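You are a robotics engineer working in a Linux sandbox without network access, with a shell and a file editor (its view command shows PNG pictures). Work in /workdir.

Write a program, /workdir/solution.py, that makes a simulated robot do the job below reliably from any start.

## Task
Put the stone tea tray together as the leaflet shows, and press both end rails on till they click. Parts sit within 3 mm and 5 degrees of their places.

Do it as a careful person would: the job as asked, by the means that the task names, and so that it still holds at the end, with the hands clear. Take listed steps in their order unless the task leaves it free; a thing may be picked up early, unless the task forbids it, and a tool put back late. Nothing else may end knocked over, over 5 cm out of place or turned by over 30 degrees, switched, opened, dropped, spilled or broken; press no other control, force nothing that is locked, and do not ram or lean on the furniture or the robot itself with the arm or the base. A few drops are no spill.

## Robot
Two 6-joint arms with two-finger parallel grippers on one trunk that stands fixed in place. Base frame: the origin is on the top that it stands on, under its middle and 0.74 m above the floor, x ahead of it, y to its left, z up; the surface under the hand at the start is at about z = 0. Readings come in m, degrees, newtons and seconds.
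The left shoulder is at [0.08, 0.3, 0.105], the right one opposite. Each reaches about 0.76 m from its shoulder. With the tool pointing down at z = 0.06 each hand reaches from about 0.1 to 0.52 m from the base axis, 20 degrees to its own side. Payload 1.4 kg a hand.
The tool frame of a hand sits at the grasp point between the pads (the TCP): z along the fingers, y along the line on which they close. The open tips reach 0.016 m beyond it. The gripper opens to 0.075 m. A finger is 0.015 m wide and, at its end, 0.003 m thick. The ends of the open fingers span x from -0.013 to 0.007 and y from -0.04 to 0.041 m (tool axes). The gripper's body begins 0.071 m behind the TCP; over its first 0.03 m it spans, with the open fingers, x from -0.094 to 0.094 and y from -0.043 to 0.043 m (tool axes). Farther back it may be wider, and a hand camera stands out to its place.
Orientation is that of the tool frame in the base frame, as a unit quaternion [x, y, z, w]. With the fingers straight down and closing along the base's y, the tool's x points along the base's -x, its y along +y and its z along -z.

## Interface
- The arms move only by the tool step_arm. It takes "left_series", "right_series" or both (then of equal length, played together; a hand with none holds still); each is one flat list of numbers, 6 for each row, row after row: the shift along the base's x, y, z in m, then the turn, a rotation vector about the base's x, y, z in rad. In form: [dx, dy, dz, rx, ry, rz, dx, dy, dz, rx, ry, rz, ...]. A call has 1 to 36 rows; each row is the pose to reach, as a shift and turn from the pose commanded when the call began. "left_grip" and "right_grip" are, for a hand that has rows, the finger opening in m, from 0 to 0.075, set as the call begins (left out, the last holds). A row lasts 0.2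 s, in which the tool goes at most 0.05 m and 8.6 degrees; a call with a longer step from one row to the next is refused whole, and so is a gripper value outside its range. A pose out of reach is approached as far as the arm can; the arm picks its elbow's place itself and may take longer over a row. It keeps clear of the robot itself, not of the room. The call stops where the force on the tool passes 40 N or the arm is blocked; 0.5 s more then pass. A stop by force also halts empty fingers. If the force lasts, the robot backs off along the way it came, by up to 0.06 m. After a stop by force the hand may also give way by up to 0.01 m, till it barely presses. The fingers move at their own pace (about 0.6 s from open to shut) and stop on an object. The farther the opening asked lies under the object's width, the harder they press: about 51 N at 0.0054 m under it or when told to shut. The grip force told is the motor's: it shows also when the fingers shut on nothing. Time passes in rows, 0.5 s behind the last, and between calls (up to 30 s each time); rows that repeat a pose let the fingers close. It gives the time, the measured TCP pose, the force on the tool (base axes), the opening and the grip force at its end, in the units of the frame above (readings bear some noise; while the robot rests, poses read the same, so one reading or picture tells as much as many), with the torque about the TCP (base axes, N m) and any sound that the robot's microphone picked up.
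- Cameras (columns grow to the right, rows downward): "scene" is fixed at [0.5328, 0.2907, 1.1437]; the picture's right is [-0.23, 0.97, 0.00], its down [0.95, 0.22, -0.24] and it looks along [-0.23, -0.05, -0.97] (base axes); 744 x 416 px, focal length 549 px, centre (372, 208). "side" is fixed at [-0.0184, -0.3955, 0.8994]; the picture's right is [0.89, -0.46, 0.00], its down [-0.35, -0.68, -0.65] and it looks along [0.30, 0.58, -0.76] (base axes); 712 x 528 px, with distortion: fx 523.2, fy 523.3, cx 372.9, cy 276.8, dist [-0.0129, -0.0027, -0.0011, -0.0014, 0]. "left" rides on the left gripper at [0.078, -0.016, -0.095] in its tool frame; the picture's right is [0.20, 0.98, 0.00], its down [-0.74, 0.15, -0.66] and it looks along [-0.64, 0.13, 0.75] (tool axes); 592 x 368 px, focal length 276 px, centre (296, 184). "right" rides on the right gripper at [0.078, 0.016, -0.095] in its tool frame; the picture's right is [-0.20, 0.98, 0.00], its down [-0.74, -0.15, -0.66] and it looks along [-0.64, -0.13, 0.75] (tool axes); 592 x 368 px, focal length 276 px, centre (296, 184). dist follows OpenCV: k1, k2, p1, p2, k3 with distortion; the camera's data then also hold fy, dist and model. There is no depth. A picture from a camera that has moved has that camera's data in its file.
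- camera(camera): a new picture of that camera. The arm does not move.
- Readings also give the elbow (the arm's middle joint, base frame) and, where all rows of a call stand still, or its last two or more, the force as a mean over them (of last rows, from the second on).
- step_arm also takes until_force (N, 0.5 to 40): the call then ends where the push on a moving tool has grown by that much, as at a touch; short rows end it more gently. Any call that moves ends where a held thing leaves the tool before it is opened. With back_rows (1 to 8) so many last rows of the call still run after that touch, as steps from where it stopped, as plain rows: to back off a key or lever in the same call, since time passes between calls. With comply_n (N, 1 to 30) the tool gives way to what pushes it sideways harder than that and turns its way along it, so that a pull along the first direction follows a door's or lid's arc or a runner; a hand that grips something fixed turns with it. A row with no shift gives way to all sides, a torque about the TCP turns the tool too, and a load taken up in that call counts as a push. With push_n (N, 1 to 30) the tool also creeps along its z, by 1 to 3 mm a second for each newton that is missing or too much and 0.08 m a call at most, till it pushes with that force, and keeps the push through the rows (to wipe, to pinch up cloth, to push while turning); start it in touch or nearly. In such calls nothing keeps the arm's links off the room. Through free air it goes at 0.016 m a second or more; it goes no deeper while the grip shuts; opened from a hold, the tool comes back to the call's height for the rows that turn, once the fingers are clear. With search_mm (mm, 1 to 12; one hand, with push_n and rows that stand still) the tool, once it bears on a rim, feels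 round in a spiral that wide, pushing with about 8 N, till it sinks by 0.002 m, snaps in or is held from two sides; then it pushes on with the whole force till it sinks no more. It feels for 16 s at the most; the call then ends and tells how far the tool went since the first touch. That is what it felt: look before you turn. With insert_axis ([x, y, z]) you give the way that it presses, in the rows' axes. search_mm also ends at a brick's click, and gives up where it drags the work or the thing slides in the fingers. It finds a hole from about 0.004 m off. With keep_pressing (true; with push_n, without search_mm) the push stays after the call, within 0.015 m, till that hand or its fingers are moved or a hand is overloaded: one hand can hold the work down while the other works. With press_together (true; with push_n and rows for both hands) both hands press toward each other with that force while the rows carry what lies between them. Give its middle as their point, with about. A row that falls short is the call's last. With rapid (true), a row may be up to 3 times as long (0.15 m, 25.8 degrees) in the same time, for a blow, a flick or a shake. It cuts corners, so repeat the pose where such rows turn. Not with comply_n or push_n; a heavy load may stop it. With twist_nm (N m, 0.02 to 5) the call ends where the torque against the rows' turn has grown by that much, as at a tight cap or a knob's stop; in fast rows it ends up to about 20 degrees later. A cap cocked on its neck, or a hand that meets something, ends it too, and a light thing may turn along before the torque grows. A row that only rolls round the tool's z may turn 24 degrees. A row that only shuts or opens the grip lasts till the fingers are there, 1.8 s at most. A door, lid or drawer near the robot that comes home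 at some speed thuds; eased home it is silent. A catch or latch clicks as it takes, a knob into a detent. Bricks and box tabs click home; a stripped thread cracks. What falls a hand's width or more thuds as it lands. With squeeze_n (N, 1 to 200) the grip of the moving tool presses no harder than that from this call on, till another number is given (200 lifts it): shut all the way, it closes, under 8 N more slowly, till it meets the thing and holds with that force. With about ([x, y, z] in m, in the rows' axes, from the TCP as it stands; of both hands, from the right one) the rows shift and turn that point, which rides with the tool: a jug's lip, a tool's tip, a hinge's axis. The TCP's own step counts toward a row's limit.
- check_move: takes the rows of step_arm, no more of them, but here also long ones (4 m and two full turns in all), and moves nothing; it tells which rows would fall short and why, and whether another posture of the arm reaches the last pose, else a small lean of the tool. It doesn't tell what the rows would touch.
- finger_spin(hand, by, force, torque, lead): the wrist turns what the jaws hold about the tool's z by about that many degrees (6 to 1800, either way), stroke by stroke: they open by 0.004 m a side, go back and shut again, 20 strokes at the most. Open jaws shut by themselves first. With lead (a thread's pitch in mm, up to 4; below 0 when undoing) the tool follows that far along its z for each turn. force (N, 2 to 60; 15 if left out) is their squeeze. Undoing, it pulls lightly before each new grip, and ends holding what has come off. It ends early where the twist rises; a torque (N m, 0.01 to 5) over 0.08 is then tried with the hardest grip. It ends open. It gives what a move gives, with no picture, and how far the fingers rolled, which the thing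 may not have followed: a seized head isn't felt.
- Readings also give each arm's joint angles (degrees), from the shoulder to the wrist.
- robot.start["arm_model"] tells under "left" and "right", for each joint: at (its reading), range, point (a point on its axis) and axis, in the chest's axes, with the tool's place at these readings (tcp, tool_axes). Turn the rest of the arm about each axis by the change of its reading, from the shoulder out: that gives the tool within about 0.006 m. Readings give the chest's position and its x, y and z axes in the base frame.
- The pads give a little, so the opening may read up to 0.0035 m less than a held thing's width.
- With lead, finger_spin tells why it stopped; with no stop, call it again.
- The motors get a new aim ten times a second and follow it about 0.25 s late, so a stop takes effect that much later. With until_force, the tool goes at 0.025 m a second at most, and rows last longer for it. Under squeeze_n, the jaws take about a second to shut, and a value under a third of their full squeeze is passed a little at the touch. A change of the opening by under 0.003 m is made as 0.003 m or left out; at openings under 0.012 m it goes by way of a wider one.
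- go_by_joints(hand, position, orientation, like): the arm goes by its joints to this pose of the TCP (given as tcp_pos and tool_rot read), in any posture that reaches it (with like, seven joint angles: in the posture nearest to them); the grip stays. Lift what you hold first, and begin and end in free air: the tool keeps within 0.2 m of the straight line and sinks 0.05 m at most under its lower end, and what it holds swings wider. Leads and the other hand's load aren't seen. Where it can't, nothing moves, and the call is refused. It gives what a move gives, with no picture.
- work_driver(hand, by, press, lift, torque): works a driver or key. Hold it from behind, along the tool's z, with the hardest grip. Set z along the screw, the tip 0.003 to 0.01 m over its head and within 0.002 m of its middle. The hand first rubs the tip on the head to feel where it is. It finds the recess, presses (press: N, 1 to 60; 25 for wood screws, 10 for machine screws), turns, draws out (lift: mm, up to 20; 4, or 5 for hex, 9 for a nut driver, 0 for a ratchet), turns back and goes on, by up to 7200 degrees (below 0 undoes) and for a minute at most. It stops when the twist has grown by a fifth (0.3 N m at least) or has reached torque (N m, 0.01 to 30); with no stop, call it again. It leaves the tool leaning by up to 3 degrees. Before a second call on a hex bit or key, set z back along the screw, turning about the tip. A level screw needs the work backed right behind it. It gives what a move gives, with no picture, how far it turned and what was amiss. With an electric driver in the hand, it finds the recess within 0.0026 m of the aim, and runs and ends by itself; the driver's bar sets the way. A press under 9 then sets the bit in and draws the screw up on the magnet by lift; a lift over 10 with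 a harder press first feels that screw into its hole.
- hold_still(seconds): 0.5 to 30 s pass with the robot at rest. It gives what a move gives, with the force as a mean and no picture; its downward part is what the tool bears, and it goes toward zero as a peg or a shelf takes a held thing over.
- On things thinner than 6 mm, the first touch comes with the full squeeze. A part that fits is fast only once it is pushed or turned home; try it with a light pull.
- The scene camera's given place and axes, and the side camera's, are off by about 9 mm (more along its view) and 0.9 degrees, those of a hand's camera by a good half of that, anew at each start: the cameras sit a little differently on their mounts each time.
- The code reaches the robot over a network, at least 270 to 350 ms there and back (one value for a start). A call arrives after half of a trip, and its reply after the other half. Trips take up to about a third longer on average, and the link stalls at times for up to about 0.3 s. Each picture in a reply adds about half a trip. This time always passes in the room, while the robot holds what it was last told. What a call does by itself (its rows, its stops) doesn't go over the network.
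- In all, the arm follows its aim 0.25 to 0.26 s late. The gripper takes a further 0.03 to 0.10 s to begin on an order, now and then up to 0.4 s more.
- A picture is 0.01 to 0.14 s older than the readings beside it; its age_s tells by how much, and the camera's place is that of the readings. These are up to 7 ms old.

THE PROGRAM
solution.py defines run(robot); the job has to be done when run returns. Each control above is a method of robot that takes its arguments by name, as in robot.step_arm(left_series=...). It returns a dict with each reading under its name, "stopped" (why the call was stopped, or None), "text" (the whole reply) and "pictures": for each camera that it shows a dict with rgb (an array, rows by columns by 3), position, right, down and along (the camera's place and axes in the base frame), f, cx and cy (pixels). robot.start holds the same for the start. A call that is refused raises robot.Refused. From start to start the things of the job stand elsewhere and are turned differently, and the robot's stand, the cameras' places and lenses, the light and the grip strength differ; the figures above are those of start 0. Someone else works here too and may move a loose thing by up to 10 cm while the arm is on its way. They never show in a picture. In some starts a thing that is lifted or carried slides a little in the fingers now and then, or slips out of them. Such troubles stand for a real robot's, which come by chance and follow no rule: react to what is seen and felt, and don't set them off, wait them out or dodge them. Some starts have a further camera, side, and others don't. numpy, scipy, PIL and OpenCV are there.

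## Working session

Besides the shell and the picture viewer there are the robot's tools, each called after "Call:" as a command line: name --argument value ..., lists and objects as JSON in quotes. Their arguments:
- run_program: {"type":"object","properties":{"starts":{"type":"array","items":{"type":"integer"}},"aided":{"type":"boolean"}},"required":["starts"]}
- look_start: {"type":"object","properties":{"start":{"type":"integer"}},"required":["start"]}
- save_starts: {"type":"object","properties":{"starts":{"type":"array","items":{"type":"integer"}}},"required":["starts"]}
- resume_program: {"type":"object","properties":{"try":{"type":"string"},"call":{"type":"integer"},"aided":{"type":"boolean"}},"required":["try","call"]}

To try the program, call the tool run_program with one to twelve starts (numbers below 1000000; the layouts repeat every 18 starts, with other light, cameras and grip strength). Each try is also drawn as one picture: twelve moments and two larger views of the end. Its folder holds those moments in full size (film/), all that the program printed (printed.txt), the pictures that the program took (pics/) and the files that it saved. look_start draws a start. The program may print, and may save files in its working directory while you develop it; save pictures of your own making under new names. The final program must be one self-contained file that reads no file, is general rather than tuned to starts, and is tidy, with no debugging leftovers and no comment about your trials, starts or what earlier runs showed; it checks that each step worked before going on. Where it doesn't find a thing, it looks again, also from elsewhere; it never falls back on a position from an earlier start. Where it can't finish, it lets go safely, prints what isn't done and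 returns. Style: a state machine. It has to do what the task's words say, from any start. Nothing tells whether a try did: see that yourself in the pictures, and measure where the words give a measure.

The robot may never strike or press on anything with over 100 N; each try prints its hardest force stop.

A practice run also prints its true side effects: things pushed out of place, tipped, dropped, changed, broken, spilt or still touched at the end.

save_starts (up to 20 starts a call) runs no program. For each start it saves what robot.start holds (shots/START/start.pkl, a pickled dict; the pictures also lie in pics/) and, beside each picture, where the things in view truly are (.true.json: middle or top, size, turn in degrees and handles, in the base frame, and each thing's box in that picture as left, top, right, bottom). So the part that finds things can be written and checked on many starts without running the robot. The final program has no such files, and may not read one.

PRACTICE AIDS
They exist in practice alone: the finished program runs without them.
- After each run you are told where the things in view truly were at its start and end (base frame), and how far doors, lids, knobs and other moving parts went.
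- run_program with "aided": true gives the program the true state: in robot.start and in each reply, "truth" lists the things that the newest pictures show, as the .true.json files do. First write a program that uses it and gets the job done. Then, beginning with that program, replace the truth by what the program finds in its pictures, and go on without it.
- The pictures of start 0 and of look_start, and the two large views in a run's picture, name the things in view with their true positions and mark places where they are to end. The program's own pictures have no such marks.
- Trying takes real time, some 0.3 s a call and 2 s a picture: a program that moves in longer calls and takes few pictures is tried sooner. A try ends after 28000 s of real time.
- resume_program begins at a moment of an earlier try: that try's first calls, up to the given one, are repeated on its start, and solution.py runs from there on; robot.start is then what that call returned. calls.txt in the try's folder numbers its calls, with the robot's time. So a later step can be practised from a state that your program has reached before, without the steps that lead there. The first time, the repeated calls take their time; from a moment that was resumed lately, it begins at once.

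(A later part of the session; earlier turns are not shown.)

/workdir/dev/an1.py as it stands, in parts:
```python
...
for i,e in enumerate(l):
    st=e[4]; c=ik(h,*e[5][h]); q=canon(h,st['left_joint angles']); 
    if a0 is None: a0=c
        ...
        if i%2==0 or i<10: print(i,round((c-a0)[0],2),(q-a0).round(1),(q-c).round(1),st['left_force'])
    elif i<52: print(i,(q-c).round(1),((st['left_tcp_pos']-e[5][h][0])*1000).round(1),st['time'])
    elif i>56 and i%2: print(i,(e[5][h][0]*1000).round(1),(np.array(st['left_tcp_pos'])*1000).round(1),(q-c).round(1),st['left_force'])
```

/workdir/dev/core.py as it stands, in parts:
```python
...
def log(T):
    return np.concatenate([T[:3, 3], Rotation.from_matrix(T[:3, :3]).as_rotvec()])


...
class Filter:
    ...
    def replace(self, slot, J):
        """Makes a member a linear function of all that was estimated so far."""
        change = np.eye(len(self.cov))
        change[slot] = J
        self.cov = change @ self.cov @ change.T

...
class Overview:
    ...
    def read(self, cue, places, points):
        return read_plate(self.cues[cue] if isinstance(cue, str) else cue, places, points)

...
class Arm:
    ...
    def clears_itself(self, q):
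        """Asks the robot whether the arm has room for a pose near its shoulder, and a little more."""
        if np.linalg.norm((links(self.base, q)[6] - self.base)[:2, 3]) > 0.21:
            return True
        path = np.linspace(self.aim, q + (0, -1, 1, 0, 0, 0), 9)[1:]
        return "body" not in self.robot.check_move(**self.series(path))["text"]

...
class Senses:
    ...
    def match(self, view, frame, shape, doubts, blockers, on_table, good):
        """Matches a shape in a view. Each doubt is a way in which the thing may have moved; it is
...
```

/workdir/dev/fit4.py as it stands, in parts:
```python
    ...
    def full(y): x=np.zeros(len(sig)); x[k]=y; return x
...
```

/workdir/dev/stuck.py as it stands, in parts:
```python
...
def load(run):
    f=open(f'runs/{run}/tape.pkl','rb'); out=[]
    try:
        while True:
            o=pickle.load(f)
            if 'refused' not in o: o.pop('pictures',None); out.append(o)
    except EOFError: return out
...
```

Call:
run_program --starts '[112,113,114,115,116,117,118,119,120,121,122,123]' --aided true

```text
start 112: the program ran to its end; ended at 1406 s after 557 calls; force stops 0; side effects: none; picture: runs/036_start112/film.png
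truly, at the start (base frame, m): stone tea tray middle [0.408, 0.098, 0.027], turned -8.0 degrees; drip pan middle [0.386, 0.345, 0.01], turned 4.0 degrees; notched bearer middle [0.392, 0.468, 0.01], turned -86.0 degrees; notched bearer middle [0.328, 0.538, 0.01], turned 109.0 degrees; pale slat middle [0.397, -0.147, 0.007], turned -4.0 degrees; dark slat middle [0.366, -0.244, 0.007], turned -5.0 degrees; pale slat middle [0.399, -0.061, 0.007], turned -4.0 degrees; pale slat middle [0.397, -0.448, 0.007], turned 152.0 degrees; pale slat middle [0.392, -0.195, 0.007], turned 1.0 degrees; dark slat middle [0.443, -0.296, 0.007], turned -1.0 degrees; pale slat middle [0.451, -0.354, 0.007], turned 2.0 degrees; end rail middle [0.22, 0.189, 0.015], turned 2.0 degrees; end rail middle [0.145, 0.123, 0.012], turned 172.0 degrees; rail block middle [0.22, 0.189, 0.007], turned -88.0 degrees; rail block middle [0.215, -0.055, 0.007], turned -90.0 degrees; tea tray leaflet middle [0.684, 0.065, 0.133], turned -91.0 degrees
truly, at the end (base frame, m): stone tea tray middle [0.396, 0.121, 0.027], turned -6.0 degrees; drip pan middle [0.398, 0.12, 0.018], turned -6.0 degrees; notched bearer middle [0.327, 0.129, 0.04], turned 174.0 degrees; notched bearer middle [0.466, 0.114, 0.04], turned 174.0 degrees; pale slat middle [0.393, 0.097, 0.048], turned 174.0 degrees; dark slat middle [0.39, 0.072, 0.048], turned 174.0 degrees; pale slat middle [0.388, 0.047, 0.048], turned -6.0 degrees; pale slat middle [0.403, 0.196, 0.048], turned -6.0 degrees; pale slat middle [0.395, 0.121, 0.048], turned 174.0 degrees; dark slat middle [0.401, 0.171, 0.048], turned 174.0 degrees; pale slat middle [0.398, 0.146, 0.048], turned 174.0 degrees; end rail middle [0.516, 0.108, 0.055],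 turned -6.0 degrees; end rail middle [0.277, 0.134, 0.055], turned 174.0 degrees
Setback: the end rail stays 13 mm above its seat.
The tea tray is put together.

start 113: the program ran to its end; ended at 1226 s after 542 calls; force stops 0; side effects: none; picture: runs/036_start113/film.png
truly, at the start (base frame, m): stone tea tray middle [0.387, 0.176, 0.027], turned -90.0 degrees; drip pan middle [0.398, 0.428, 0.01], turned 0.0 degrees; notched bearer middle [0.469, 0.573, 0.01], turned -99.0 degrees; notched bearer middle [0.244, 0.636, 0.01], turned 148.0 degrees; pale slat middle [0.39, -0.051, 0.007], turned 5.0 degrees; dark slat middle [0.452, -0.356, 0.007], turned 156.0 degrees; pale slat middle [0.365, 0.012, 0.007], turned -2.0 degrees; pale slat middle [0.364, -0.274, 0.007], turned -1.0 degrees; pale slat middle [0.356, -0.13, 0.007], turned 6.0 degrees; dark slat middle [0.37, -0.177, 0.007], turned 0.0 degrees; pale slat middle [0.495, -0.218, 0.007], turned -174.0 degrees; end rail middle [0.206, 0.297, 0.015], turned 24.0 degrees; end rail middle [0.154, 0.055, 0.015], turned 0.0 degrees; rail block middle [0.206, 0.297, 0.007], turned -66.0 degrees; tea tray leaflet middle [0.64, 0.297, 0.133], turned -88.0 degrees; rail block middle [0.154, 0.055, 0.007], turned -90.0 degrees
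truly, at the end (base frame, m): stone tea tray middle [0.387, 0.176, 0.027], turned -90.0 degrees; drip pan middle [0.387, 0.174, 0.018], turned -90.0 degrees; notched bearer middle [0.387, 0.245, 0.04], turned -90.0 degrees; notched bearer middle [0.386, 0.105, 0.04], turned 89.0 degrees; pale slat middle [0.362, 0.177, 0.048], turned -90.0 degrees; dark slat middle [0.437, 0.175, 0.048], turned -90.0 degrees; pale slat middle [0.312, 0.177, 0.048], turned -90.0 degrees; pale slat middle [0.412, 0.176, 0.048], turned 90.0 degrees; pale slat middle [0.386, 0.176, 0.048], turned 90.0 degrees; dark slat middle [0.336, 0.177, 0.048], turned 90.0 degrees; pale slat middle [0.461, 0.175, 0.048], turned -90.0 degrees; end rail middle [0.386, 0.056, 0.055], turned 90.0 degrees; end rail middle [0.388, 0.296, 0.055], turned 90.0 degrees
Setback: the end rail stays 14 mm above its seat.
The tea tray is put together.

start 114: the program ran to its end; ended at 1156 s after 610 calls; force stops 0; side effects: none; picture: runs/036_start114/film.png
truly, at the start (base frame, m): stone tea tray middle [0.409, -0.203, 0.027], turned 5.0 degrees; drip pan middle [0.395, 0.036, 0.01], turned -2.0 degrees; notched bearer middle [0.502, 0.263, 0.01], turned -79.0 degrees; notched bearer middle [0.338, 0.192, 0.01], turned -87.0 degrees; pale slat middle [0.423, -0.582, 0.007], turned 2.0 degrees; dark slat middle [0.371, -0.536, 0.007], turned -4.0 degrees; pale slat middle [0.355, -0.402, 0.007], turned 31.0 degrees; pale slat middle [0.47, -0.712, 0.007], turned -25.0 degrees; pale slat middle [0.386, -0.498, 0.007], turned 0.0 degrees; dark slat middle [0.148, -0.608, 0.007], turned 107.0 degrees; pale slat middle [0.343, -0.623, 0.007], turned 1.0 degrees; end rail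 middle [0.162, -0.115, 0.015], turned 15.0 degrees; end rail middle [0.182, -0.367, 0.015], turned -8.0 degrees; rail block middle [0.182, -0.367, 0.007], turned -98.0 degrees
truly, at the end (base frame, m): stone tea tray middle [0.336, -0.18, 0.027], turned 5.0 degrees; drip pan middle [0.337, -0.18, 0.018], turned 5.0 degrees; notched bearer middle [0.266, -0.186, 0.04], turned -175.0 degrees; notched bearer middle [0.406, -0.173, 0.04], turned -175.0 degrees; pale slat middle [0.333, -0.155, 0.048], turned 5.0 degrees; dark slat middle [0.331, -0.13, 0.048], turned 5.0 degrees; pale slat middle [0.343, -0.254, 0.048], turned 5.0 degrees; pale slat middle [0.329, -0.105, 0.048], turned 5.0 degrees; pale slat middle [0.338, -0.204, 0.048], turned 5.0 degrees; dark slat middle [0.34, -0.23, 0.048], turned -175.0 degrees; pale slat middle [0.337, -0.18, 0.048], turned 5.0 degrees; end rail middle [0.217, -0.191, 0.055], turned 5.0 degrees; end rail middle [0.456, -0.169, 0.055], turned 5.0 degrees
The tea tray is put together.

start 115: the program ran to its end; ended at 1345 s after 499 calls; force stops 0; side effects: none; picture: runs/036_start115/film.png
truly, at the start (base frame, m): stone tea tray middle [0.367, 0.24, 0.027], turned -97.0 degrees; drip pan middle [0.319, 0.491, 0.01], turned 1.0 degrees; notched bearer middle [0.37, 0.616, 0.01], turned 92.0 degrees; notched bearer middle [0.41, 0.73, 0.01], turned 34.0 degrees; pale slat middle [0.332, -0.002, 0.007], turned 5.0 degrees; dark slat middle [0.459, -0.121, 0.007], turned -178.0 degrees; pale slat middle [0.272, 0.053, 0.007], turned 7.0 degrees; pale slat middle [0.38, -0.214, 0.007], turned 3.0 degrees; pale slat middle [0.345, -0.063, 0.007], turned -3.0 degrees; dark slat middle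 [0.37, -0.286, 0.007], turned 175.0 degrees; pale slat middle [0.318, -0.169, 0.007], turned -2.0 degrees; end rail middle [0.141, 0.375, 0.015], turned -3.0 degrees; end rail middle [0.117, 0.112, 0.015], turned 0.0 degrees; rail block middle [0.141, 0.375, 0.007], turned -93.0 degrees; yellow tea caddy middle [0.32, -0.62, 0.017], turned -90.0 degrees; green tea caddy middle [0.22, -0.62, 0.017], turned -90.0 degrees
truly, at the end (base frame, m): stone tea tray middle [0.367, 0.24, 0.027], turned -97.0 degrees; drip pan middle [0.367, 0.239, 0.018], turned -97.0 degrees; notched bearer middle [0.375, 0.31, 0.04], turned 83.0 degrees; notched bearer middle [0.359, 0.171, 0.04], turned -97.0 degrees; pale slat middle [0.392, 0.238, 0.048], turned -97.0 degrees; dark slat middle [0.417, 0.235, 0.048], turned -97.0 degrees; pale slat middle [0.442, 0.232, 0.048], turned -97.0 degrees; pale slat middle [0.293, 0.25, 0.048], turned 83.0 degrees; pale slat middle [0.367, 0.241, 0.048], turned -97.0 degrees; dark slat middle [0.318, 0.247, 0.048], turned -97.0 degrees; pale slat middle [0.342, 0.244, 0.048], turned 83.0 degrees; end rail middle [0.381, 0.359, 0.055], turned -97.0 degrees; end rail middle [0.352, 0.121, 0.055], turned 83.0 degrees
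Setback: the bearer stays 20 mm above its seat.
Setback: the bearer stays 20 mm above its seat.
Setback: the bearer stays 19 mm above its seat.
Setback: the bearer doesn't go in with this grasp.
Setback: the pale slat stays 7 mm above its seat.
The tea tray is put together.

start 116: the program ran to its end; ended at 1240 s after 473 calls; force stops 0; side effects: none; picture: runs/036_start116/film.png
truly, at the start (base frame, m): stone tea tray middle [0.405, 0.174, 0.027], turned -83.0 degrees; drip pan middle [0.387, 0.442, 0.01], turned 176.0 degrees; notched bearer middle [0.331, 0.56, 0.01], turned -91.0 degrees; notched bearer middle [0.368, 0.673, 0.01], turned -64.0 degrees; pale slat middle [0.384, -0.046, 0.007], turned 3.0 degrees; dark slat middle [0.396, -0.32, 0.007], turned 175.0 degrees; pale slat middle [0.366, -0.011, 0.007], turned 0.0 degrees; pale slat middle [0.372, -0.271, 0.007], turned 0.0 degrees; pale slat middle [0.289, -0.114, 0.007], turned 6.0 degrees; dark slat middle [0.563, -0.083, 0.007], turned 1.0 degrees; pale slat middle [0.428, -0.232, 0.007], turned -2.0 degrees; end rail middle [0.162, 0.476, 0.012], turned -16.0 degrees; end rail middle [0.164, 0.096, 0.015], turned 12.0 degrees; rail block middle [0.215, 0.295, 0.007], turned -90.0 degrees; tea tray leaflet middle [0.69, 0.228, 0.133], turned -88.0 degrees; rail block middle [0.164, 0.096, 0.007], turned -78.0 degrees
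truly, at the end (base frame, m): stone tea tray middle [0.405, 0.174, 0.027], turned -83.0 degrees; drip pan middle [0.406, 0.172, 0.018], turned 97.0 degrees; notched bearer middle [0.414, 0.104, 0.04], turned -83.0 degrees; notched bearer middle [0.396, 0.243, 0.04], turned -83.0 degrees; pale slat middle [0.38, 0.171, 0.048], turned -83.0 degrees; dark slat middle [0.454, 0.181, 0.048], turned -83.0 degrees; pale slat middle [0.331, 0.163, 0.048], turned -83.0 degrees; pale slat middle [0.479, 0.184, 0.048], turned 97.0 degrees; pale slat middle [0.405, 0.173, 0.048], turned -83.0 degrees; dark slat middle [0.355, 0.168, 0.048], turned 97.0 degrees; pale slat middle [0.43, 0.178, 0.048], turned 97.0 degrees; end rail middle [0.42, 0.054, 0.055], turned -83.0 degrees; end rail middle [0.39, 0.293, 0.055], turned 97.0 degrees
Setback: the end rail stays 13 mm above its seat.
The tea tray is put together.

start 117: the program ran to its end; ended at 1203 s after 457 calls; force stops 0; side effects: none; picture: runs/036_start117/film.png
truly, at the start (base frame, m): stone tea tray middle [0.341, 0.223, 0.027], turned -108.0 degrees; drip pan middle [0.33, 0.49, 0.01], turned 0.0 degrees; notched bearer middle [0.295, 0.651, 0.01], turned -77.0 degrees; notched bearer middle [0.347, 0.736, 0.01], turned -73.0 degrees; pale slat middle [0.345, 0.007, 0.007], turned 0.0 degrees; dark slat middle [0.309, -0.091, 0.007], turned 2.0 degrees; pale slat middle [0.32, 0.04, 0.007], turned 0.0 degrees; pale slat middle [0.316, -0.28, 0.007], turned -9.0 degrees; pale slat middle [0.345, -0.04, 0.007], turned -7.0 degrees; dark slat middle [0.359, -0.139, 0.007], turned -4.0 degrees; pale slat middle [0.344, -0.204, 0.007], turned 10.0 degrees; end rail middle [0.154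, 0.341, 0.015], turned -5.0 degrees; end rail middle [0.143, 0.072, 0.015], turned 5.0 degrees; tea tray leaflet middle [0.63, 0.231, 0.133], turned -97.0 degrees; rail block middle [0.154, 0.341, 0.007], turned -95.0 degrees; yellow tea caddy middle [0.32, -0.62, 0.017], turned -90.0 degrees
truly, at the end (base frame, m): stone tea tray middle [0.341, 0.223, 0.027], turned -108.0 degrees; drip pan middle [0.341, 0.224, 0.018], turned 72.0 degrees; notched bearer middle [0.361, 0.29, 0.04], turned -107.0 degrees; notched bearer middle [0.319, 0.156, 0.04], turned -107.0 degrees; pale slat middle [0.364, 0.216, 0.048], turned 73.0 degrees; dark slat middle [0.388, 0.208, 0.048], turned 72.0 degrees; pale slat middle [0.412, 0.201, 0.048], turned 73.0 degrees; pale slat middle [0.268, 0.246, 0.048], turned -107.0 degrees; pale slat middle [0.34, 0.222, 0.048], turned 73.0 degrees; dark slat middle [0.292, 0.238, 0.048], turned -107.0 degrees; pale slat middle [0.316, 0.23, 0.048], turned -107.0 degrees; end rail middle [0.377, 0.338, 0.055], turned -107.0 degrees; end rail middle [0.304, 0.109, 0.055], turned 72.0 degrees
Setback: the end rail stays 14 mm above its seat.
The tea tray is put together.

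start 118: the program ran to its end; ended at 1280 s after 472 calls; force stops 0; side effects: none; picture: runs/036_start118/film.png
truly, at the start (base frame, m): stone tea tray middle [0.414, 0.157, 0.027], turned 86.0 degrees; drip pan middle [0.377, 0.429, 0.01], turned 4.0 degrees; notched bearer middle [0.383, 0.577, 0.01], turned 92.0 degrees; notched bearer middle [0.436, 0.685, 0.01], turned -42.0 degrees; pale slat middle [0.392, -0.061, 0.007], turned -4.0 degrees; dark slat middle [0.356, -0.137, 0.007], turned -4.0 degrees; pale slat middle [0.362, -0.016, 0.007], turned 4.0 degrees; pale slat middle [0.502, -0.32, 0.007], turned -167.0 degrees; pale slat middle [0.386, -0.098, 0.007], turned 0.0 degrees; dark slat middle [0.399, -0.177, 0.007], turned 2.0 degrees; pale slat middle [0.348, -0.243, 0.007], turned -4.0 degrees; end rail middle [0.27, 0.202, 0.012], turned -179.0 degrees; end rail middle [0.166, 0.068, 0.015], turned -18.0 degrees; rail block middle [0.215, 0.295, 0.007], turned -90.0 degrees; tea tray leaflet middle [0.678, 0.113, 0.133], turned -94.0 degrees; rail block middle [0.166, 0.068, 0.007], turned -108.0 degrees
truly, at the end (base frame, m): stone tea tray middle [0.414, 0.157, 0.027], turned 86.0 degrees; drip pan middle [0.414, 0.156, 0.018], turned -93.0 degrees; notched bearer middle [0.418, 0.227, 0.04], turned 87.0 degrees; notched bearer middle [0.409, 0.087, 0.04], turned -94.0 degrees; pale slat middle [0.438, 0.155, 0.048], turned -94.0 degrees; dark slat middle [0.464, 0.155, 0.048], turned -94.0 degrees; pale slat middle [0.488, 0.153, 0.048], turned 86.0 degrees; pale slat middle [0.338, 0.163, 0.048], turned -94.0 degrees; pale slat middle [0.414, 0.158, 0.048], turned -93.0 degrees; dark slat middle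 [0.363, 0.161, 0.048], turned 87.0 degrees; pale slat middle [0.388, 0.158, 0.048], turned 86.0 degrees; end rail middle [0.421, 0.277, 0.055], turned -94.0 degrees; end rail middle [0.407, 0.037, 0.055], turned 87.0 degrees
Setback: the end rail stays 14 mm above its seat.
The tea tray is put together.

start 119: the program ran to its end; ended at 1381 s after 572 calls; force stops 0; side effects: none; picture: runs/036_start119/film.png
truly, at the start (base frame, m): stone tea tray middle [0.414, 0.16, 0.027], turned -91.0 degrees; drip pan middle [0.437, 0.476, 0.01], turned -89.0 degrees; notched bearer middle [0.358, 0.709, 0.01], turned 114.0 degrees; notched bearer middle [0.414, 0.633, 0.01], turned 90.0 degrees; pale slat middle [0.317, -0.031, 0.007], turned 14.0 degrees; dark slat middle [0.331, -0.313, 0.007], turned -2.0 degrees; pale slat middle [0.409, -0.18, 0.007], turned 0.0 degrees; pale slat middle [0.368, -0.271, 0.007], turned -3.0 degrees; pale slat middle [0.434, -0.122, 0.007], turned 1.0 degrees; dark slat middle [0.38, -0.39, 0.007], turned -12.0 degrees; pale slat middle [0.377, -0.223, 0.007], turned 5.0 degrees; end rail middle [0.203, 0.357, 0.015], turned 14.0 degrees; end rail middle [0.151, 0.105, 0.015], turned -10.0 degrees; rail block middle [0.203, 0.357, 0.007], turned -76.0 degrees; tea tray leaflet middle [0.643, 0.171, 0.133], turned -92.0 degrees; rail block middle [0.151, 0.105, 0.007], turned -100.0 degrees
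truly, at the end (base frame, m): stone tea tray middle [0.414, 0.16, 0.027], turned -91.0 degrees; drip pan middle [0.413, 0.159, 0.018], turned 89.0 degrees; notched bearer middle [0.413, 0.09, 0.04], turned 89.0 degrees; notched bearer middle [0.415, 0.23, 0.04], turned 89.0 degrees; pale slat middle [0.489, 0.158, 0.048], turned -91.0 degrees; dark slat middle [0.464, 0.159, 0.048], turned 89.0 degrees; pale slat middle [0.414, 0.161, 0.048], turned 89.0 degrees; pale slat middle [0.339, 0.16, 0.048], turned 89.0 degrees; pale slat middle [0.439, 0.16, 0.048], turned 89.0 degrees; dark slat middle [0.364, 0.161, 0.048], turned 89.0 degrees; pale slat middle [0.389, 0.161, 0.048], turned 89.0 degrees; end rail middle [0.416, 0.28, 0.055], turned -91.0 degrees; end rail middle [0.412, 0.04, 0.055], turned 89.0 degrees
Setback: the drip pan lies 3 mm off its seat.
Setback: the bearer is not under the hand.
The tea tray is put together.

start 120: the program ran to its end; ended at 1567 s after 769 calls; force stops 0; side effects: none; picture: runs/036_start120/film.png
truly, at the start (base frame, m): stone tea tray middle [0.432, 0.169, 0.027], turned -84.0 degrees; drip pan middle [0.411, 0.433, 0.01], turned 0.0 degrees; notched bearer middle [0.502, 0.568, 0.01], turned 87.0 degrees; notched bearer middle [0.47, 0.66, 0.01], turned -51.0 degrees; pale slat middle [0.418, -0.054, 0.007], turned 6.0 degrees; dark slat middle [0.445, -0.131, 0.007], turned 1.0 degrees; pale slat middle [0.385, -0.003, 0.007], turned 2.0 degrees; pale slat middle [0.248, -0.251, 0.007], turned 3.0 degrees; pale slat middle [0.386, -0.098, 0.007], turned 0.0 degrees; dark slat middle [0.287, -0.173, 0.007], turned 4.0 degrees; pale slat middle [0.256, -0.348, 0.007], turned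 17.0 degrees; end rail middle [0.245, 0.279, 0.015], turned -1.0 degrees; end rail middle [0.158, 0.261, 0.012], turned 3.0 degrees; rail block middle [0.245, 0.279, 0.007], turned -91.0 degrees; tea tray leaflet middle [0.696, 0.262, 0.133], turned -90.0 degrees; rail block middle [0.215, 0.045, 0.007], turned -90.0 degrees
truly, at the end (base frame, m): stone tea tray middle [0.432, 0.169, 0.027], turned -84.0 degrees; drip pan middle [0.432, 0.168, 0.018], turned -84.0 degrees; notched bearer middle [0.439, 0.099, 0.04], turned 96.0 degrees; notched bearer middle [0.424, 0.238, 0.04], turned -84.0 degrees; pale slat middle [0.407, 0.166, 0.048], turned -84.0 degrees; dark slat middle [0.481, 0.173, 0.048], turned -84.0 degrees; pale slat middle [0.357, 0.161, 0.048], turned -84.0 degrees; pale slat middle [0.456, 0.171, 0.048], turned -84.0 degrees; pale slat middle [0.431, 0.169, 0.048], turned -84.0 degrees; dark slat middle [0.381, 0.165, 0.048], turned 96.0 degrees; pale slat middle [0.506, 0.176, 0.048], turned -84.0 degrees; end rail middle [0.445, 0.05, 0.055], turned 96.0 degrees; end rail middle [0.419, 0.288, 0.055], turned 96.0 degrees
Setback: the hand stays 45 mm from its place at the end rail.
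Setback: the hand stays 41 mm from its place at the end rail.
Setback: the hand stays 41 mm from its place at the end rail.
The tea tray is put together.

start 121: the program ran to its end; ended at 1245 s after 514 calls; force stops 0; side effects: none; picture: runs/036_start121/film.png
truly, at the start (base frame, m): stone tea tray middle [0.411, 0.151, 0.027], turned -88.0 degrees; drip pan middle [0.42, 0.417, 0.01], turned -2.0 degrees; notched bearer middle [0.442, 0.555, 0.01], turned -82.0 degrees; notched bearer middle [0.218, 0.638, 0.01], turned 74.0 degrees; pale slat middle [0.357, -0.052, 0.007], turned -6.0 degrees; dark slat middle [0.391, -0.139, 0.007], turned -2.0 degrees; pale slat middle [0.37, -0.01, 0.007], turned 0.0 degrees; pale slat middle [0.259, -0.313, 0.007], turned -19.0 degrees; pale slat middle [0.398, -0.094, 0.007], turned 0.0 degrees; dark slat middle [0.407, -0.184, 0.007], turned -6.0 degrees; pale slat middle [0.282, -0.235, 0.007], turned -4.0 degrees; end rail middle [0.228, 0.308, 0.015], turned 5.0 degrees; end rail middle [0.153, 0.058, 0.015], turned -26.0 degrees; rail block middle [0.228, 0.308, 0.007], turned -85.0 degrees; tea tray leaflet middle [0.682, 0.298, 0.133], turned -85.0 degrees; rail block middle [0.153, 0.058, 0.007], turned -116.0 degrees
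truly, at the end (base frame, m): stone tea tray middle [0.411, 0.151, 0.027], turned -88.0 degrees; drip pan middle [0.41, 0.15, 0.018], turned -88.0 degrees; notched bearer middle [0.413, 0.081, 0.04], turned -88.0 degrees; notched bearer middle [0.408, 0.221, 0.04], turned 92.0 degrees; pale slat middle [0.435, 0.153, 0.048], turned -88.0 degrees; dark slat middle [0.46, 0.152, 0.048], turned 92.0 degrees; pale slat middle [0.486, 0.153, 0.048], turned -88.0 degrees; pale slat middle [0.335, 0.149, 0.048], turned 92.0 degrees; pale slat middle [0.411, 0.152, 0.048], turned -88.0 degrees; dark slat middle [0.361, 0.15, 0.048], turned 92.0 degrees; pale slat middle [0.386, 0.151, 0.048], turned 92.0 degrees; end rail middle [0.407, 0.271, 0.055], turned 92.0 degrees; end rail middle [0.414, 0.031, 0.055], turned 92.0 degrees
The tea tray is put together.

start 122: the program ran to its end; ended at 1322 s after 483 calls; force stops 0; side effects: none; picture: runs/036_start122/film.png
truly, at the start (base frame, m): stone tea tray middle [0.363, 0.148, 0.027], turned 177.0 degrees; drip pan middle [0.369, 0.374, 0.01], turned 2.0 degrees; notched bearer middle [0.369, 0.507, 0.01], turned 85.0 degrees; notched bearer middle [0.308, 0.614, 0.01], turned -45.0 degrees; pale slat middle [0.357, -0.11, 0.007], turned 1.0 degrees; dark slat middle [0.394, -0.195, 0.007], turned 5.0 degrees; pale slat middle [0.377, -0.021, 0.007], turned -3.0 degrees; pale slat middle [0.399, -0.384, 0.007], turned 173.0 degrees; pale slat middle [0.336, -0.148, 0.007], turned 0.0 degrees; dark slat middle [0.406, -0.24, 0.007], turned 0.0 degrees; pale slat middle [0.359, -0.285, 0.007], turned -3.0 degrees; end rail middle [0.163, 0.284, 0.015], turned -13.0 degrees; end rail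 middle [0.131, -0.033, 0.015], turned 15.0 degrees; rail block middle [0.163, 0.284, 0.007], turned -103.0 degrees; tea tray leaflet middle [0.643, 0.105, 0.133], turned -94.0 degrees; rail block middle [0.131, -0.033, 0.007], turned -75.0 degrees
truly, at the end (base frame, m): stone tea tray middle [0.363, 0.148, 0.027], turned 177.0 degrees; drip pan middle [0.363, 0.147, 0.018], turned -3.0 degrees; notched bearer middle [0.433, 0.145, 0.04], turned -2.0 degrees; notched bearer middle [0.292, 0.151, 0.04], turned 178.0 degrees; pale slat middle [0.36, 0.123, 0.048], turned 177.0 degrees; dark slat middle [0.36, 0.098, 0.048], turned 177.0 degrees; pale slat middle [0.359, 0.073, 0.048], turned -3.0 degrees; pale slat middle [0.367, 0.223, 0.048], turned -3.0 degrees; pale slat middle [0.362, 0.148, 0.048], turned 177.0 degrees; dark slat middle [0.364, 0.198, 0.048], turned 178.0 degrees; pale slat middle [0.363, 0.173, 0.048], turned 178.0 degrees; end rail middle [0.482, 0.142, 0.055], turned -3.0 degrees; end rail middle [0.243, 0.153, 0.055], turned -3.0 degrees
Setback: the pale slat is not under the hand.
Setback: the left arm was stopped: stopped in row 4 (left hand): the held thing left the tool; the commanded pose is now the measured one.
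The tea tray is put together.

start 123: the program ran to its end; ended at 1303 s after 523 calls; force stops 0; side effects: none; picture: runs/036_start123/film.png
truly, at the start (base frame, m): stone tea tray middle [0.366, 0.164, 0.027], turned -92.0 degrees; drip pan middle [0.426, 0.473, 0.01], turned 177.0 degrees; notched bearer middle [0.238, 0.542, 0.01], turned 10.0 degrees; notched bearer middle [0.366, 0.677, 0.01], turned -43.0 degrees; pale slat middle [0.475, -0.055, 0.007], turned -4.0 degrees; dark slat middle [0.366, -0.146, 0.007], turned -2.0 degrees; pale slat middle [0.383, -0.009, 0.007], turned 2.0 degrees; pale slat middle [0.348, -0.322, 0.007], turned -45.0 degrees; pale slat middle [0.39, -0.099, 0.007], turned 3.0 degrees; dark slat middle [0.432, -0.189, 0.007], turned 1.0 degrees; pale slat middle [0.147, -0.192, 0.007], turned -90.0 degrees; end rail middle [0.202, 0.29, 0.015], turned 0.0 degrees; end rail middle [0.152, 0.054, 0.015], turned -32.0 degrees; rail block middle [0.202, 0.29, 0.007], turned -90.0 degrees; tea tray leaflet middle [0.664, 0.213, 0.133], turned -90.0 degrees; rail block middle [0.152, 0.054, 0.007], turned -122.0 degrees
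truly, at the end (base frame, m): stone tea tray middle [0.366, 0.164, 0.027], turned -92.0 degrees; drip pan middle [0.365, 0.164, 0.018], turned 88.0 degrees; notched bearer middle [0.368, 0.234, 0.04], turned -92.0 degrees; notched bearer middle [0.363, 0.094, 0.04], turned -92.0 degrees; pale slat middle [0.34, 0.164, 0.048], turned 88.0 degrees; dark slat middle [0.416, 0.162, 0.048], turned 88.0 degrees; pale slat middle [0.441, 0.161, 0.048], turned -92.0 degrees; pale slat middle [0.291, 0.167, 0.048], turned 88.0 degrees; pale slat middle [0.366, 0.165, 0.048], turned -92.0 degrees; dark slat middle [0.315, 0.166, 0.048], turned 88.0 degrees; pale slat middle [0.39, 0.164, 0.048], turned -92.0 degrees; end rail middle [0.37, 0.284, 0.055], turned 88.0 degrees; end rail middle [0.362, 0.044, 0.055], turned 88.0 degrees
Setback: the drip pan lies 3 mm off its seat.
The tea tray is put together.
```

```bash
cd /workdir; grep -E "DRAW_TRAY|insist left" runs/036_start114/log.txt | cut -c1-60 | awk 'NR<4||/DRAW/'; grep -E "stone tray OK" runs/036_start114/log.txt | awk '{print}' | grep -E "q[0-9./-]+ q" | head -5 | cut -c1-150; echo; n=$(grep -m1 "SETBACK the hand stays" runs/036_start120/log.txt | cut -d' ' -f1); dev/show 036_start120 $((n-12)) $n 230 | sed -E 's/ +/ /g' | tail -16; grep "plan end" runs/036_start120/log.txt
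```

```text
44 148 DRAW_TRAY
52 164       insist left [-30.   -8.4   0. ] lead [ 0.7 -0.9
53 165       insist left [-28.5  -7.8   0.2] lead [ 1.2 -1. 
46 153     stone tray OK q0.22/0.2/131 q0.23/0.2/134 q0.94/0.9/157 [-43.   26.8   0.1  -0.1  -0.   -0.4] true-est [-8.2 -0.2  1.3 -0.1]
441 967     stone tray OK q0.89/0.7/82 q0.89/0.7/82 q0.89/0.7/82 [ 0.6  0.8 -0.2  0.1 -0.1 -0. ] true-est [-6.1 -0.1  0.9 -0.1]

433 1041 APPROACH
433 1041 plan end rail left cost 5.9 lean 8 off 47 roll 6 at [161. 261. 11.]
437 1083 ! step_arm None left hand out of reach, approached as far as the arm can: row 9 (row 9: the arm would meet the robot's body; short by 0.016 m and 3.0 degrees)
439 1084 end rail OK q0.93/0.9/55 [ 0.4 0.4 -0.3 2.1 -0. 0.1] true-est [ 0.4 2.6 0.5 -0.2]
440 1086 ! step_arm None left hand out of reach, approached as far as the arm can: row 1 (row 1: the arm would meet the robot's body; short by 0.003 m and 1.0 degrees)
440 1086 glide [ -1. 0.3 -47.4] miss [ 0.6 -0.5 45.8] dq [ 3.5 10.9 7. -7.3 -2.3 -3.9] err [ -3.58 -10.67 -6.72 7.13 2.29 3.9 ]
441 1086 end rail OK q0.91/0.9/55 [-0.2 0.1 -0. 0.7 0.1 -0. ] true-est [ 0.5 2.5 0.5 -0.2]
442 1087 ! step_arm None left hand out of reach, approached as far as the arm can: row 1 (row 1: the arm would meet the robot's body; short by 0.006 m and 2.0 degrees)
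442 1087 glide [ -0.1 0.4 -45.9] miss [ 0.9 -0.3 44.9] dq [ 3.8 11.7 6.4 -7. -2.4 -4.1] err [ -3.1 -11.08 -6.35 6.88 2.04 3.41]
443 1087 end rail OK q0.93/0.9/54 [-0.2 0.2 -0.1 0.4 0. -0. ] true-est [ 0.6 2.4 0.5 -0.1]
444 1089 ! step_arm None left hand out of reach, approached as far as the arm can: row 1 (row 1: the arm would meet the robot's body; short by 0.007 m and 2.0 degrees)
444 1089 glide [ -0.8 0.2 -45. ] miss [ 0.8 0. 45. ] dq [ 3.2 11.6 6.2 -6.8 -2.1 -3.5] err [ -3.07 -11.6 -6.19 6.81 2.13 3.43]
445 1089 end rail OK q0.93/0.9/54 [-0.1 -0. -0. 0.3 0. -0. ] true-est [ 0.6 2.4 0.6 -0.1]
445 1089 SETBACK the hand stays 45 mm from its place at the end rail
445 1089 RECOVER
433 1041    plan end rail left cost 5.9  lean 8 off 47 roll 6 at [161. 261.  11.]
492 1121    plan end rail left cost 5.6  lean 8 off 47 roll 6 at [160. 261.  11.]
551 1195    plan end rail left cost 5.3  lean 8 off 47 roll 6 at [161. 259.  12.]
632 1268    plan end rail left cost 1.9  lean 8 off 47 roll 0 at [248. 280.  14.]
717 1391    plan end rail right cost 4.1 relay lean 16 off 74 roll 0 at [162. 262.  12.]
741 1487    plan end rail left cost 0.2  lean 0 off 45 roll 0 at [139.  -2.  11.]
```

```bash
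cd /workdir; n=$(grep -m1 "SETBACK the bearer stays" runs/036_start115/log.txt | cut -d' ' -f1); dev/show 036_start115 $((n-12)) $((n+20)) 130 | grep -E "stroke|height|bearer|INSERT" | sed -E 's/ +/ /g'
```

```text
107 301 bearer OK q0.61/0.4/79 q0.64/0.5/79 q0.73/0.6/78 q0.69/0.6/79 [ 3.8 0.1 -0.9 -0. -5.1 -0. ] true-est [-50.6 -1.8 
109 304 bearer OK q0.74/0.6/78 q0.75/0.6/79 q0.75/0.6/80 q0.72/0.6/79 [ 0. 0. 0. -0. -0. -0.] true-est [-50. -0.8 7.4 
111 307 bearer OK q0.71/0.6/78 q0.73/0.6/78 q0.72/0.6/78 q0.71/0.6/78 [ 0. 0. 0. -0. 0. 0.] true-est [-50.2 -1.1 8.1 
111 307 INSERT
112 313 stroke (21.5, 29, -2.5) h 23.6 
113 317 stroke (17, 28, -2.5) h 23.5 
114 319 stroke (17, 26, 2) h 23.6 
115 324 stroke (13, 16, 1.5) h 19.7 STUCK
115 324 height 19.7 force [1.1, -0.8, 3.8]
117 328 SETBACK the bearer stays 20 mm above its seat
119 330 bearer OK q0.62/0.5/79 q0.73/0.6/78 q0.74/0.7/78 q0.73/0.6/78 [ 0.1 -0. -0.5 -0.1 0.8 -0.1] true-est [-51. -1.5 1
121 333 bearer OK q0.70/0.7/78 q0.70/0.6/78 q0.69/0.6/79 q0.69/0.6/79 [ 0. 0. 0. 0. -0. -0.] true-est [-50.1 -1.2 10.5 
121 333 INSERT
122 340 stroke (21.5, 29, -2.5) h 23.2 
123 344 stroke (17, 28, -2.5) h 22.5 
124 346 stroke (17, 26, 2) h 22.2 
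125 350 stroke (13, 16, 1.5) h 19.7 STUCK
125 350 height 19.7 force [0.8, -0.4, 4.9]
127 354 SETBACK the bearer stays 20 mm above its seat
129 357 bearer OK q0.70/0.6/78 q0.71/0.6/78 q0.74/0.6/77 q0.74/0.6/77 [-0.1 -0. -0.2 -0. 0.4 -0. ] true-est [-50.7 -1. 1
131 360 bearer OK q0.69/0.6/78 q0.70/0.6/77 q0.72/0.7/78 q0.72/0.6/78 [ 0. -0. 0. -0. -0. 0.] true-est [-50.8 -1.2 11.8 
131 360 INSERT
132 366 stroke (21.5, 29, -2.5) h 22.3 
133 370 stroke (17, 28, -2.5) h 21.9 
134 372 stroke (17, 26, 2) h 22.1 
135 377 stroke (13, 16, 1.5) h 19.5 STUCK
135 377 height 19.5 force [0.5, -0.2, 2.8]
137 380 SETBACK the bearer stays 19 mm above its seat
137 380 SETBACK the bearer doesn't go in with this grasp
```

```bash
cd /workdir; cat > /tmp/cm.py <<'EOF'
import sys; sys.argv=['', 'none']; exec(open('dev/stuck.py').read())
T=load('036_start120')
for k in range(412,446):
    o=T[k]; n,a=o['call']
    if n=='check_move': print(k,[h for h in a], o['text'][:260].replace('\n',' | '))
    elif n=='step_arm': print(k,'step',len(a.get('left_series',[]))//6,o['left_joint angles'],o['left_tcp_pos'])
EOF
python3 /tmp/cm.py | tail -22; dev/show 036_start115 88 107 150 | grep -vE "glide|stone" | sed -E 's/ +/ /g'
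```

```text
419 ['left_series'] left hand would fall short: row 8 (row 8: the arm would meet the robot's body; short by 0.046 m and 5.0 degrees; no clear posture reaches the last pose from here; it does with the tool turned by [-22.0, 21.0, 2.0] degrees about the base axes)
420 ['left_series'] left hand would fall short: row 8 (row 8: the arm would meet the robot's body; short by 0.051 m and 5.0 degrees; no clear posture reaches the last pose from here; it does with the tool turned by [0.0, 30.0, 4.0] degrees about the base axes)
421 ['left_series'] left hand would fall short: row 8 (row 8: the arm would meet the robot's body; short by 0.038 m and 5.0 degrees; no clear posture reaches the last pose from here; it does with the tool turned by [-22.0, 20.0, -2.0] degrees about the base axes)
422 ['left_series'] left hand would fall short: row 8 (row 8: the arm would meet the robot's body; short by 0.052 m and 7.0 degrees; no clear posture reaches the last pose from here; it does with the tool turned by [0.0, 29.0, 8.0] degrees about the base axes)
423 ['left_series'] left hand would fall short: row 8 (row 8: the arm would meet the robot's body; short by 0.037 m and 4.0 degrees; no clear posture reaches the last pose from here; it does with the tool turned by [-22.0, 19.0, -8.0] degrees about the base axes)
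424 ['left_series'] left hand would fall short: row 8 (row 8: the arm would meet the robot's body; short by 0.026 m and 3.0 degrees; no clear posture reaches the last pose from here; it does with the tool turned by [-11.0, 10.0, -3.0] degrees about the base axes)
425 ['left_series'] left hand would fall short: row 8 (row 8: the arm would meet the robot's body; short by 0.025 m and 3.0 degrees; no clear posture reaches the last pose from here; it does with the tool turned by [-11.0, 9.0, -5.0] degrees about the base axes)
426 ['left_series'] left hand would fall short: row 7 (row 7: joint 6 at its end (1 is at the shoulder); short by 0.053 m and 192.0 degrees; another posture of the arm reaches the last pose)
427 ['left_series'] left hand would fall short: row 7 (row 7: joint 6 at its end (1 is at the shoulder); short by 0.053 m and 192.0 degrees; another posture of the arm reaches the last pose)
428 ['left_series'] left hand would fall short: row 7 (row 7: joint 6 at its end (1 is at the shoulder); short by 0.052 m and 192.0 degrees; another posture of the arm reaches the last pose)
429 ['left_series'] left hand would fall short: row 7, 8 (row 7: joint 6 at its end (1 is at the shoulder); short by 0.052 m and 191.0 degrees; another posture of the arm reaches the last pose)
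430 ['left_series'] left hand would fall short: row 7 (row 7: joint 6 at its end (1 is at the shoulder); short by 0.052 m and 192.0 degrees; another posture of the arm reaches the last pose)
431 ['left_series'] left hand would fall short: row 7, 8 (row 7: joint 6 at its end (1 is at the shoulder); short by 0.053 m and 190.0 degrees; another posture of the arm reaches the last pose)
432 ['left_series'] left hand would fall short: row 7 (row 7: joint 6 at its end (1 is at the shoulder); short by 0.051 m and 191.0 degrees; another posture of the arm reaches the last pose)
433 ['left_series'] left hand would fall short: row 7, 8 (row 7: joint 6 at its end (1 is at the shoulder); short by 0.053 m and 189.0 degrees; no clear posture reaches the last pose from here; it does with the tool turned by [0.0, 13.0, -8.0] degrees about the base axes)
434 step 0 [-140.2, 24.9, 0.0, 56.9, 82.0, 89.7, -0.2] [-0.239, 0.5503, 0.1962]
435 step 0 [-140.2, 24.9, 0.0, 56.9, 82.0, 89.7, -0.2] [-0.2391, 0.5503, 0.1962]
436 step 36 [-17.5, -32.6, 0.0, 118.5, 84.6, 84.5, -64.2] [0.1854, 0.3644, 0.1615]
437 step 15 [8.5, -42.1, 0.0, 136.3, 82.5, 82.3, -79.8] [0.1601, 0.306, 0.0983]
440 step 14 [8.7, -41.8, 0.0, 136.6, 82.3, 82.4, -79.6] [0.1595, 0.3059, 0.0967]
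442 step 14 [8.0, -41.2, 0.0, 136.6, 82.2, 82.0, -80.3] [0.1603, 0.3059, 0.0957]
444 step 14 [7.9, -41.2, 0.0, 136.6, 82.2, 82.0, -80.4] [0.1604, 0.3061, 0.0957]
88 255 stroke (17, 26, 2) h 20.5 
89 260 stroke (13, 16, 1.5) h 13.8 
90 262 height -0.4 force [0.1, -0.4, 1.0]
93 268 INSPECT
95 271 bearer OK q0.80/0.8/216 [-0.5 0.3 -0.2 0. -0.1 -0.3] true-est [ 1.3 -0.9 2. 0.3]
95 271 off [-0.4 0.3 -0.2] ends z [-0.3 -0. ]
95 271 CHOOSE
95 271 EXAMINE
97 276 bearer OK q0.86/0.8/245 [ 0.3 0.9 1. -0.1 -0.2 0.2] true-est [-3.4 -0.3 0.4 0.2]
97 276 PLAN_MOVE
97 276 APPROACH
97 276 plan bearer left cost 5.6 lean 8 off 40 roll 12 at [408. 733. 1.]
99 282 bearer OK q0.19/0.3/238 q0.57/0.5/188 [-3.9 7. 0.2 0. 0.1 -0.7] true-est [-51.7 0.7 0.7 -0.1]
101 286 bearer OK q0.63/0.5/227 q0.64/0.5/226 [ 0.4 0.2 0.2 -0. 0. -0. ] true-est [-52. 0.5 0.7 -0.1]
103 289 bearer OK q0.62/0.6/183 q0.64/0.5/181 [-0.2 -0.2 0.3 -0. 0. -0.1] true-est [-51.9 0.5 0.6 -0. ]
103 289 GRASP
105 293 ALIGN
107 301 bearer OK q0.61/0.4/79 q0.64/0.5/79 q0.73/0.6/78 q0.69/0.6/79 [ 3.8 0.1 -0.9 -0. -5.1 -0. ] true-est [-50.6 -1.8 7.7 -0.3] TILT 2
```

```bash
cd /workdir; cat > /tmp/pan.py <<'EOF'
import sys; pat=sys.argv[1]; sys.argv=['', 'none']; exec(open('dev/stuck.py').read())
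from scipy.spatial.transform import Rotation as R
np.set_printoptions(precision=1,suppress=True,sign=' ',floatmode='fixed'); A=[]
for d in sorted(glob.glob('runs/'+pat)):
    run=d.split('/')[1]; L=open(d+'/log.txt').read().split('\n'); T=load(run); state=None; last=None
    def tr(n):
        t=T[n].get('truth') or []; a=[x for x in t if x['name']=='stone tea tray']; b=[x for x in t if x['name']=='drip pan']
        return (np.array(b[0]['centre'])-a[0]['centre'])[:2]*1e3 if a and b else np.full(2,np.nan)
    for l in L:
        w=l.split()
        if len(w)==3 and w[2].isupper(): state=w[2]
        if 'plan bearer' in l: break
        m=re.match(r'(\d+) \d+ +off \[([^\]]+)\]',l)
        if m:
            n=int(m[1]); v=np.array(m[2].split(),float)[:2]
            if state=='CENTRE': last=(n,v)
            elif last:
                k,u=last; hand=T[k]['call'][1]['camera']; M=R.from_quat(T[k][hand+'_tool_rot']).as_matrix()[:2,:2].T
                A.append([M@u,M@tr(k),M@v,M@tr(n),M@tr(len(T)-1)]); print(run[-3:],hand[0],*A[-1]); last=None
A=np.array(A); print('held est-true',np.nanmean(A[:,0]-A[:,1],0),np.nanstd(A[:,0]-A[:,1],0),'release',np.nanmean(A[:,3]-A[:,1],0),np.nanstd(A[:,3]-A[:,1],0),'inspect est-true',np.nanmean(A[:,2]-A[:,3],0),np.nanstd(A[:,2]-A[:,3],0),'inspect-held',np.nanmean(A[:,2]-A[:,0],0),np.nanstd(A[:,2]-A[:,0],0))
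EOF
python3 /tmp/pan.py '03[36]_start1*' | tail -14
cat > /tmp/fl.py <<'EOF'
import glob,re,collections,numpy as np
D=collections.defaultdict(list)
for d in sorted(glob.glob('runs/03[236]_start*')):
    L=open(d+'/log.txt').read().split('\n')
    for i,l in enumerate(L):
        if ' plan ' in l:
            for k in L[i+1:i+4]:
                m=re.match(r'(\d+) \d+ +([a-z ]+) (OK|FAIL) (.*?) \[',k)
                if m:
                    qs=re.findall(r'q([\d.]+)/([\d.-]+)/',m[4]); me=[float(q) if e=='-' else .75*float(q)+.25*float(e) for q,e in qs]
                    if m[3]=='OK': D[m[2]].append((round(max(me),2),qs[int(np.argmax(me))][1],len(qs),d[-3:],m[1]))
                    break
for k,v in D.items():
    print(k,len(v),'no ends',sum(x[1]=='-' for x in v),np.percentile([x[0] for x in v],[5,25,50]),' '.join('%s/%s/%d(%s:%s)'%x for x in sorted(v)[:7]))
EOF
python3 /tmp/fl.py
```

```text
drip pan 48 no ends 0 [0.85 0.9  0.92] 0.59/0.8/2(120:50) 0.76/0.9/2(t60:113) 0.85/0.9/1(107:66) 0.85/0.9/1(t60:74) 0.87/0.9/1(106:45) 0.87/0.9/1(107:46) 0.87/0.9/1(116:45)
bearer 84 no ends 0 [0.7615 0.81   0.84  ] 0.55/0.5/2(115:99) 0.69/0.7/2(106:103) 0.75/0.8/2(118:112) 0.75/0.8/2(t60:252) 0.76/0.8/2(t60:232) 0.77/0.7/2(120:112) 0.77/0.8/2(119:132)
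pale slat 250 no ends 120 [0.7  0.77 0.84] 0.66/0.6/2(t55:459) 0.67/-/2(114:237) 0.68/-/2(t60:534) 0.68/0.6/2(104:342) 0.68/0.6/2(109:201) 0.68/0.6/2(121:224) 0.68/0.6/2(t57:617)
dark slat 112 no ends 50 [0.591 0.77  0.86 ] 0.51/-/2(118:320) 0.52/-/2(100:316) 0.53/-/2(118:363) 0.56/0.5/2(t64:675) 0.58/-/2(121:332) 0.58/0.7/2(t64:657) 0.6/-/2(100:359)
end rail 75 no ends 0 [0.81 0.86 0.9 ] 0.8/0.9/1(t64:769) 0.8/1.0/2(t60:808) 0.81/0.7/1(123:467) 0.81/0.8/1(106:578) 0.81/0.8/2(118:446) 0.83/0.7/1(t44:756) 0.83/0.9/1(118:393)Traceback (most recent call last):
  File "/tmp/pan.py", line 18, in <module>
    k,u=last; hand=T[k]['call'][1]['camera']; M=R.from_quat(T[k][hand+'_tool_rot']).as_matrix()[:2,:2].T
                                                            ~~~~^^^^^^^^^^^^^^^^^^
KeyError: 'left_tool_rot'
```

```bash
cd /workdir; sed -i "s/M=R.from_quat(T\[k\]\[hand+'_tool_rot'\])/M=R.from_quat(T[k-1][hand+'_tool_rot'])/" /tmp/pan.py; python3 /tmp/pan.py '03[36]_start1*' | tail -16
```

```text
111 l [-0.5 -0.2] [-1.0  0.1] [-1.4 -0.6] [-1.0  0.1] [-1.0  0.1]
112 l [-0.8 -0.5] [-2.1 -0.7] [-1.8 -0.9] [-2.1 -0.7] [-2.1 -0.7]
113 l [-0.5  0.2] [-2.0  0.0] [-1.7  0.2] [-2.0  0.0] [-2.0  0.0]
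114 r [ 0.7 -0.2] [-1.0 -0.1] [-1.1 -0.6] [-1.0 -0.1] [-1.0 -0.1]
115 l [-0.5  0.1] [-1.0  0.1] [-1.1 -0.0] [-1.0  0.1] [-1.0  0.1]
116 l [-0.5  0.2] [-2.1  0.7] [-1.2  0.2] [-2.1  0.7] [-2.1  0.7]
117 l [ 0.4  0.2] [-1.0  0.3] [-0.5  0.5] [-1.0  0.3] [-1.0  0.3]
118 l [-0.6  0.0] [-1.0  0.0] [-0.3  0.2] [-1.0  0.0] [-1.0  0.0]
119 l [ 0.2  0.9] [-1.9  1.2] [-2.2  1.0] [-1.9  1.2] [-1.1 -0.9]
119 l [-0.6 -0.7] [-1.1 -0.9] [-1.3 -0.4] [-1.1 -0.9] [-1.1 -0.9]
120 l [-0.5  0.7] [-1.0 -0.1] [-0.3  0.6] [-1.0 -0.1] [-1.0 -0.1]
121 l [-0.2 -0.4] [-1.0 -1.0] [-1.8 -0.2] [-1.0 -1.0] [-1.0 -1.0]
122 l [ 0.1 -0.4] [-0.0 -1.0] [-0.8 -0.7] [-0.0 -1.0] [-0.0 -1.0]
123 l [-0.9  0.5] [-3.0  0.1] [-2.6  0.5] [-3.0  0.1] [-0.0 -1.0]
123 l [ 0.5 -0.6] [-0.1 -1.0] [-0.6 -0.5] [-0.1 -1.0] [-0.1 -1.0]
held est-true [ 0.9  0.2] [ 0.7  0.3] release [ 0.0  0.0] [ 0.0  0.0] inspect est-true [-0.3  0.0] [ 0.7  0.4] inspect-held [-1.2 -0.2] [ 0.7  0.3]
```

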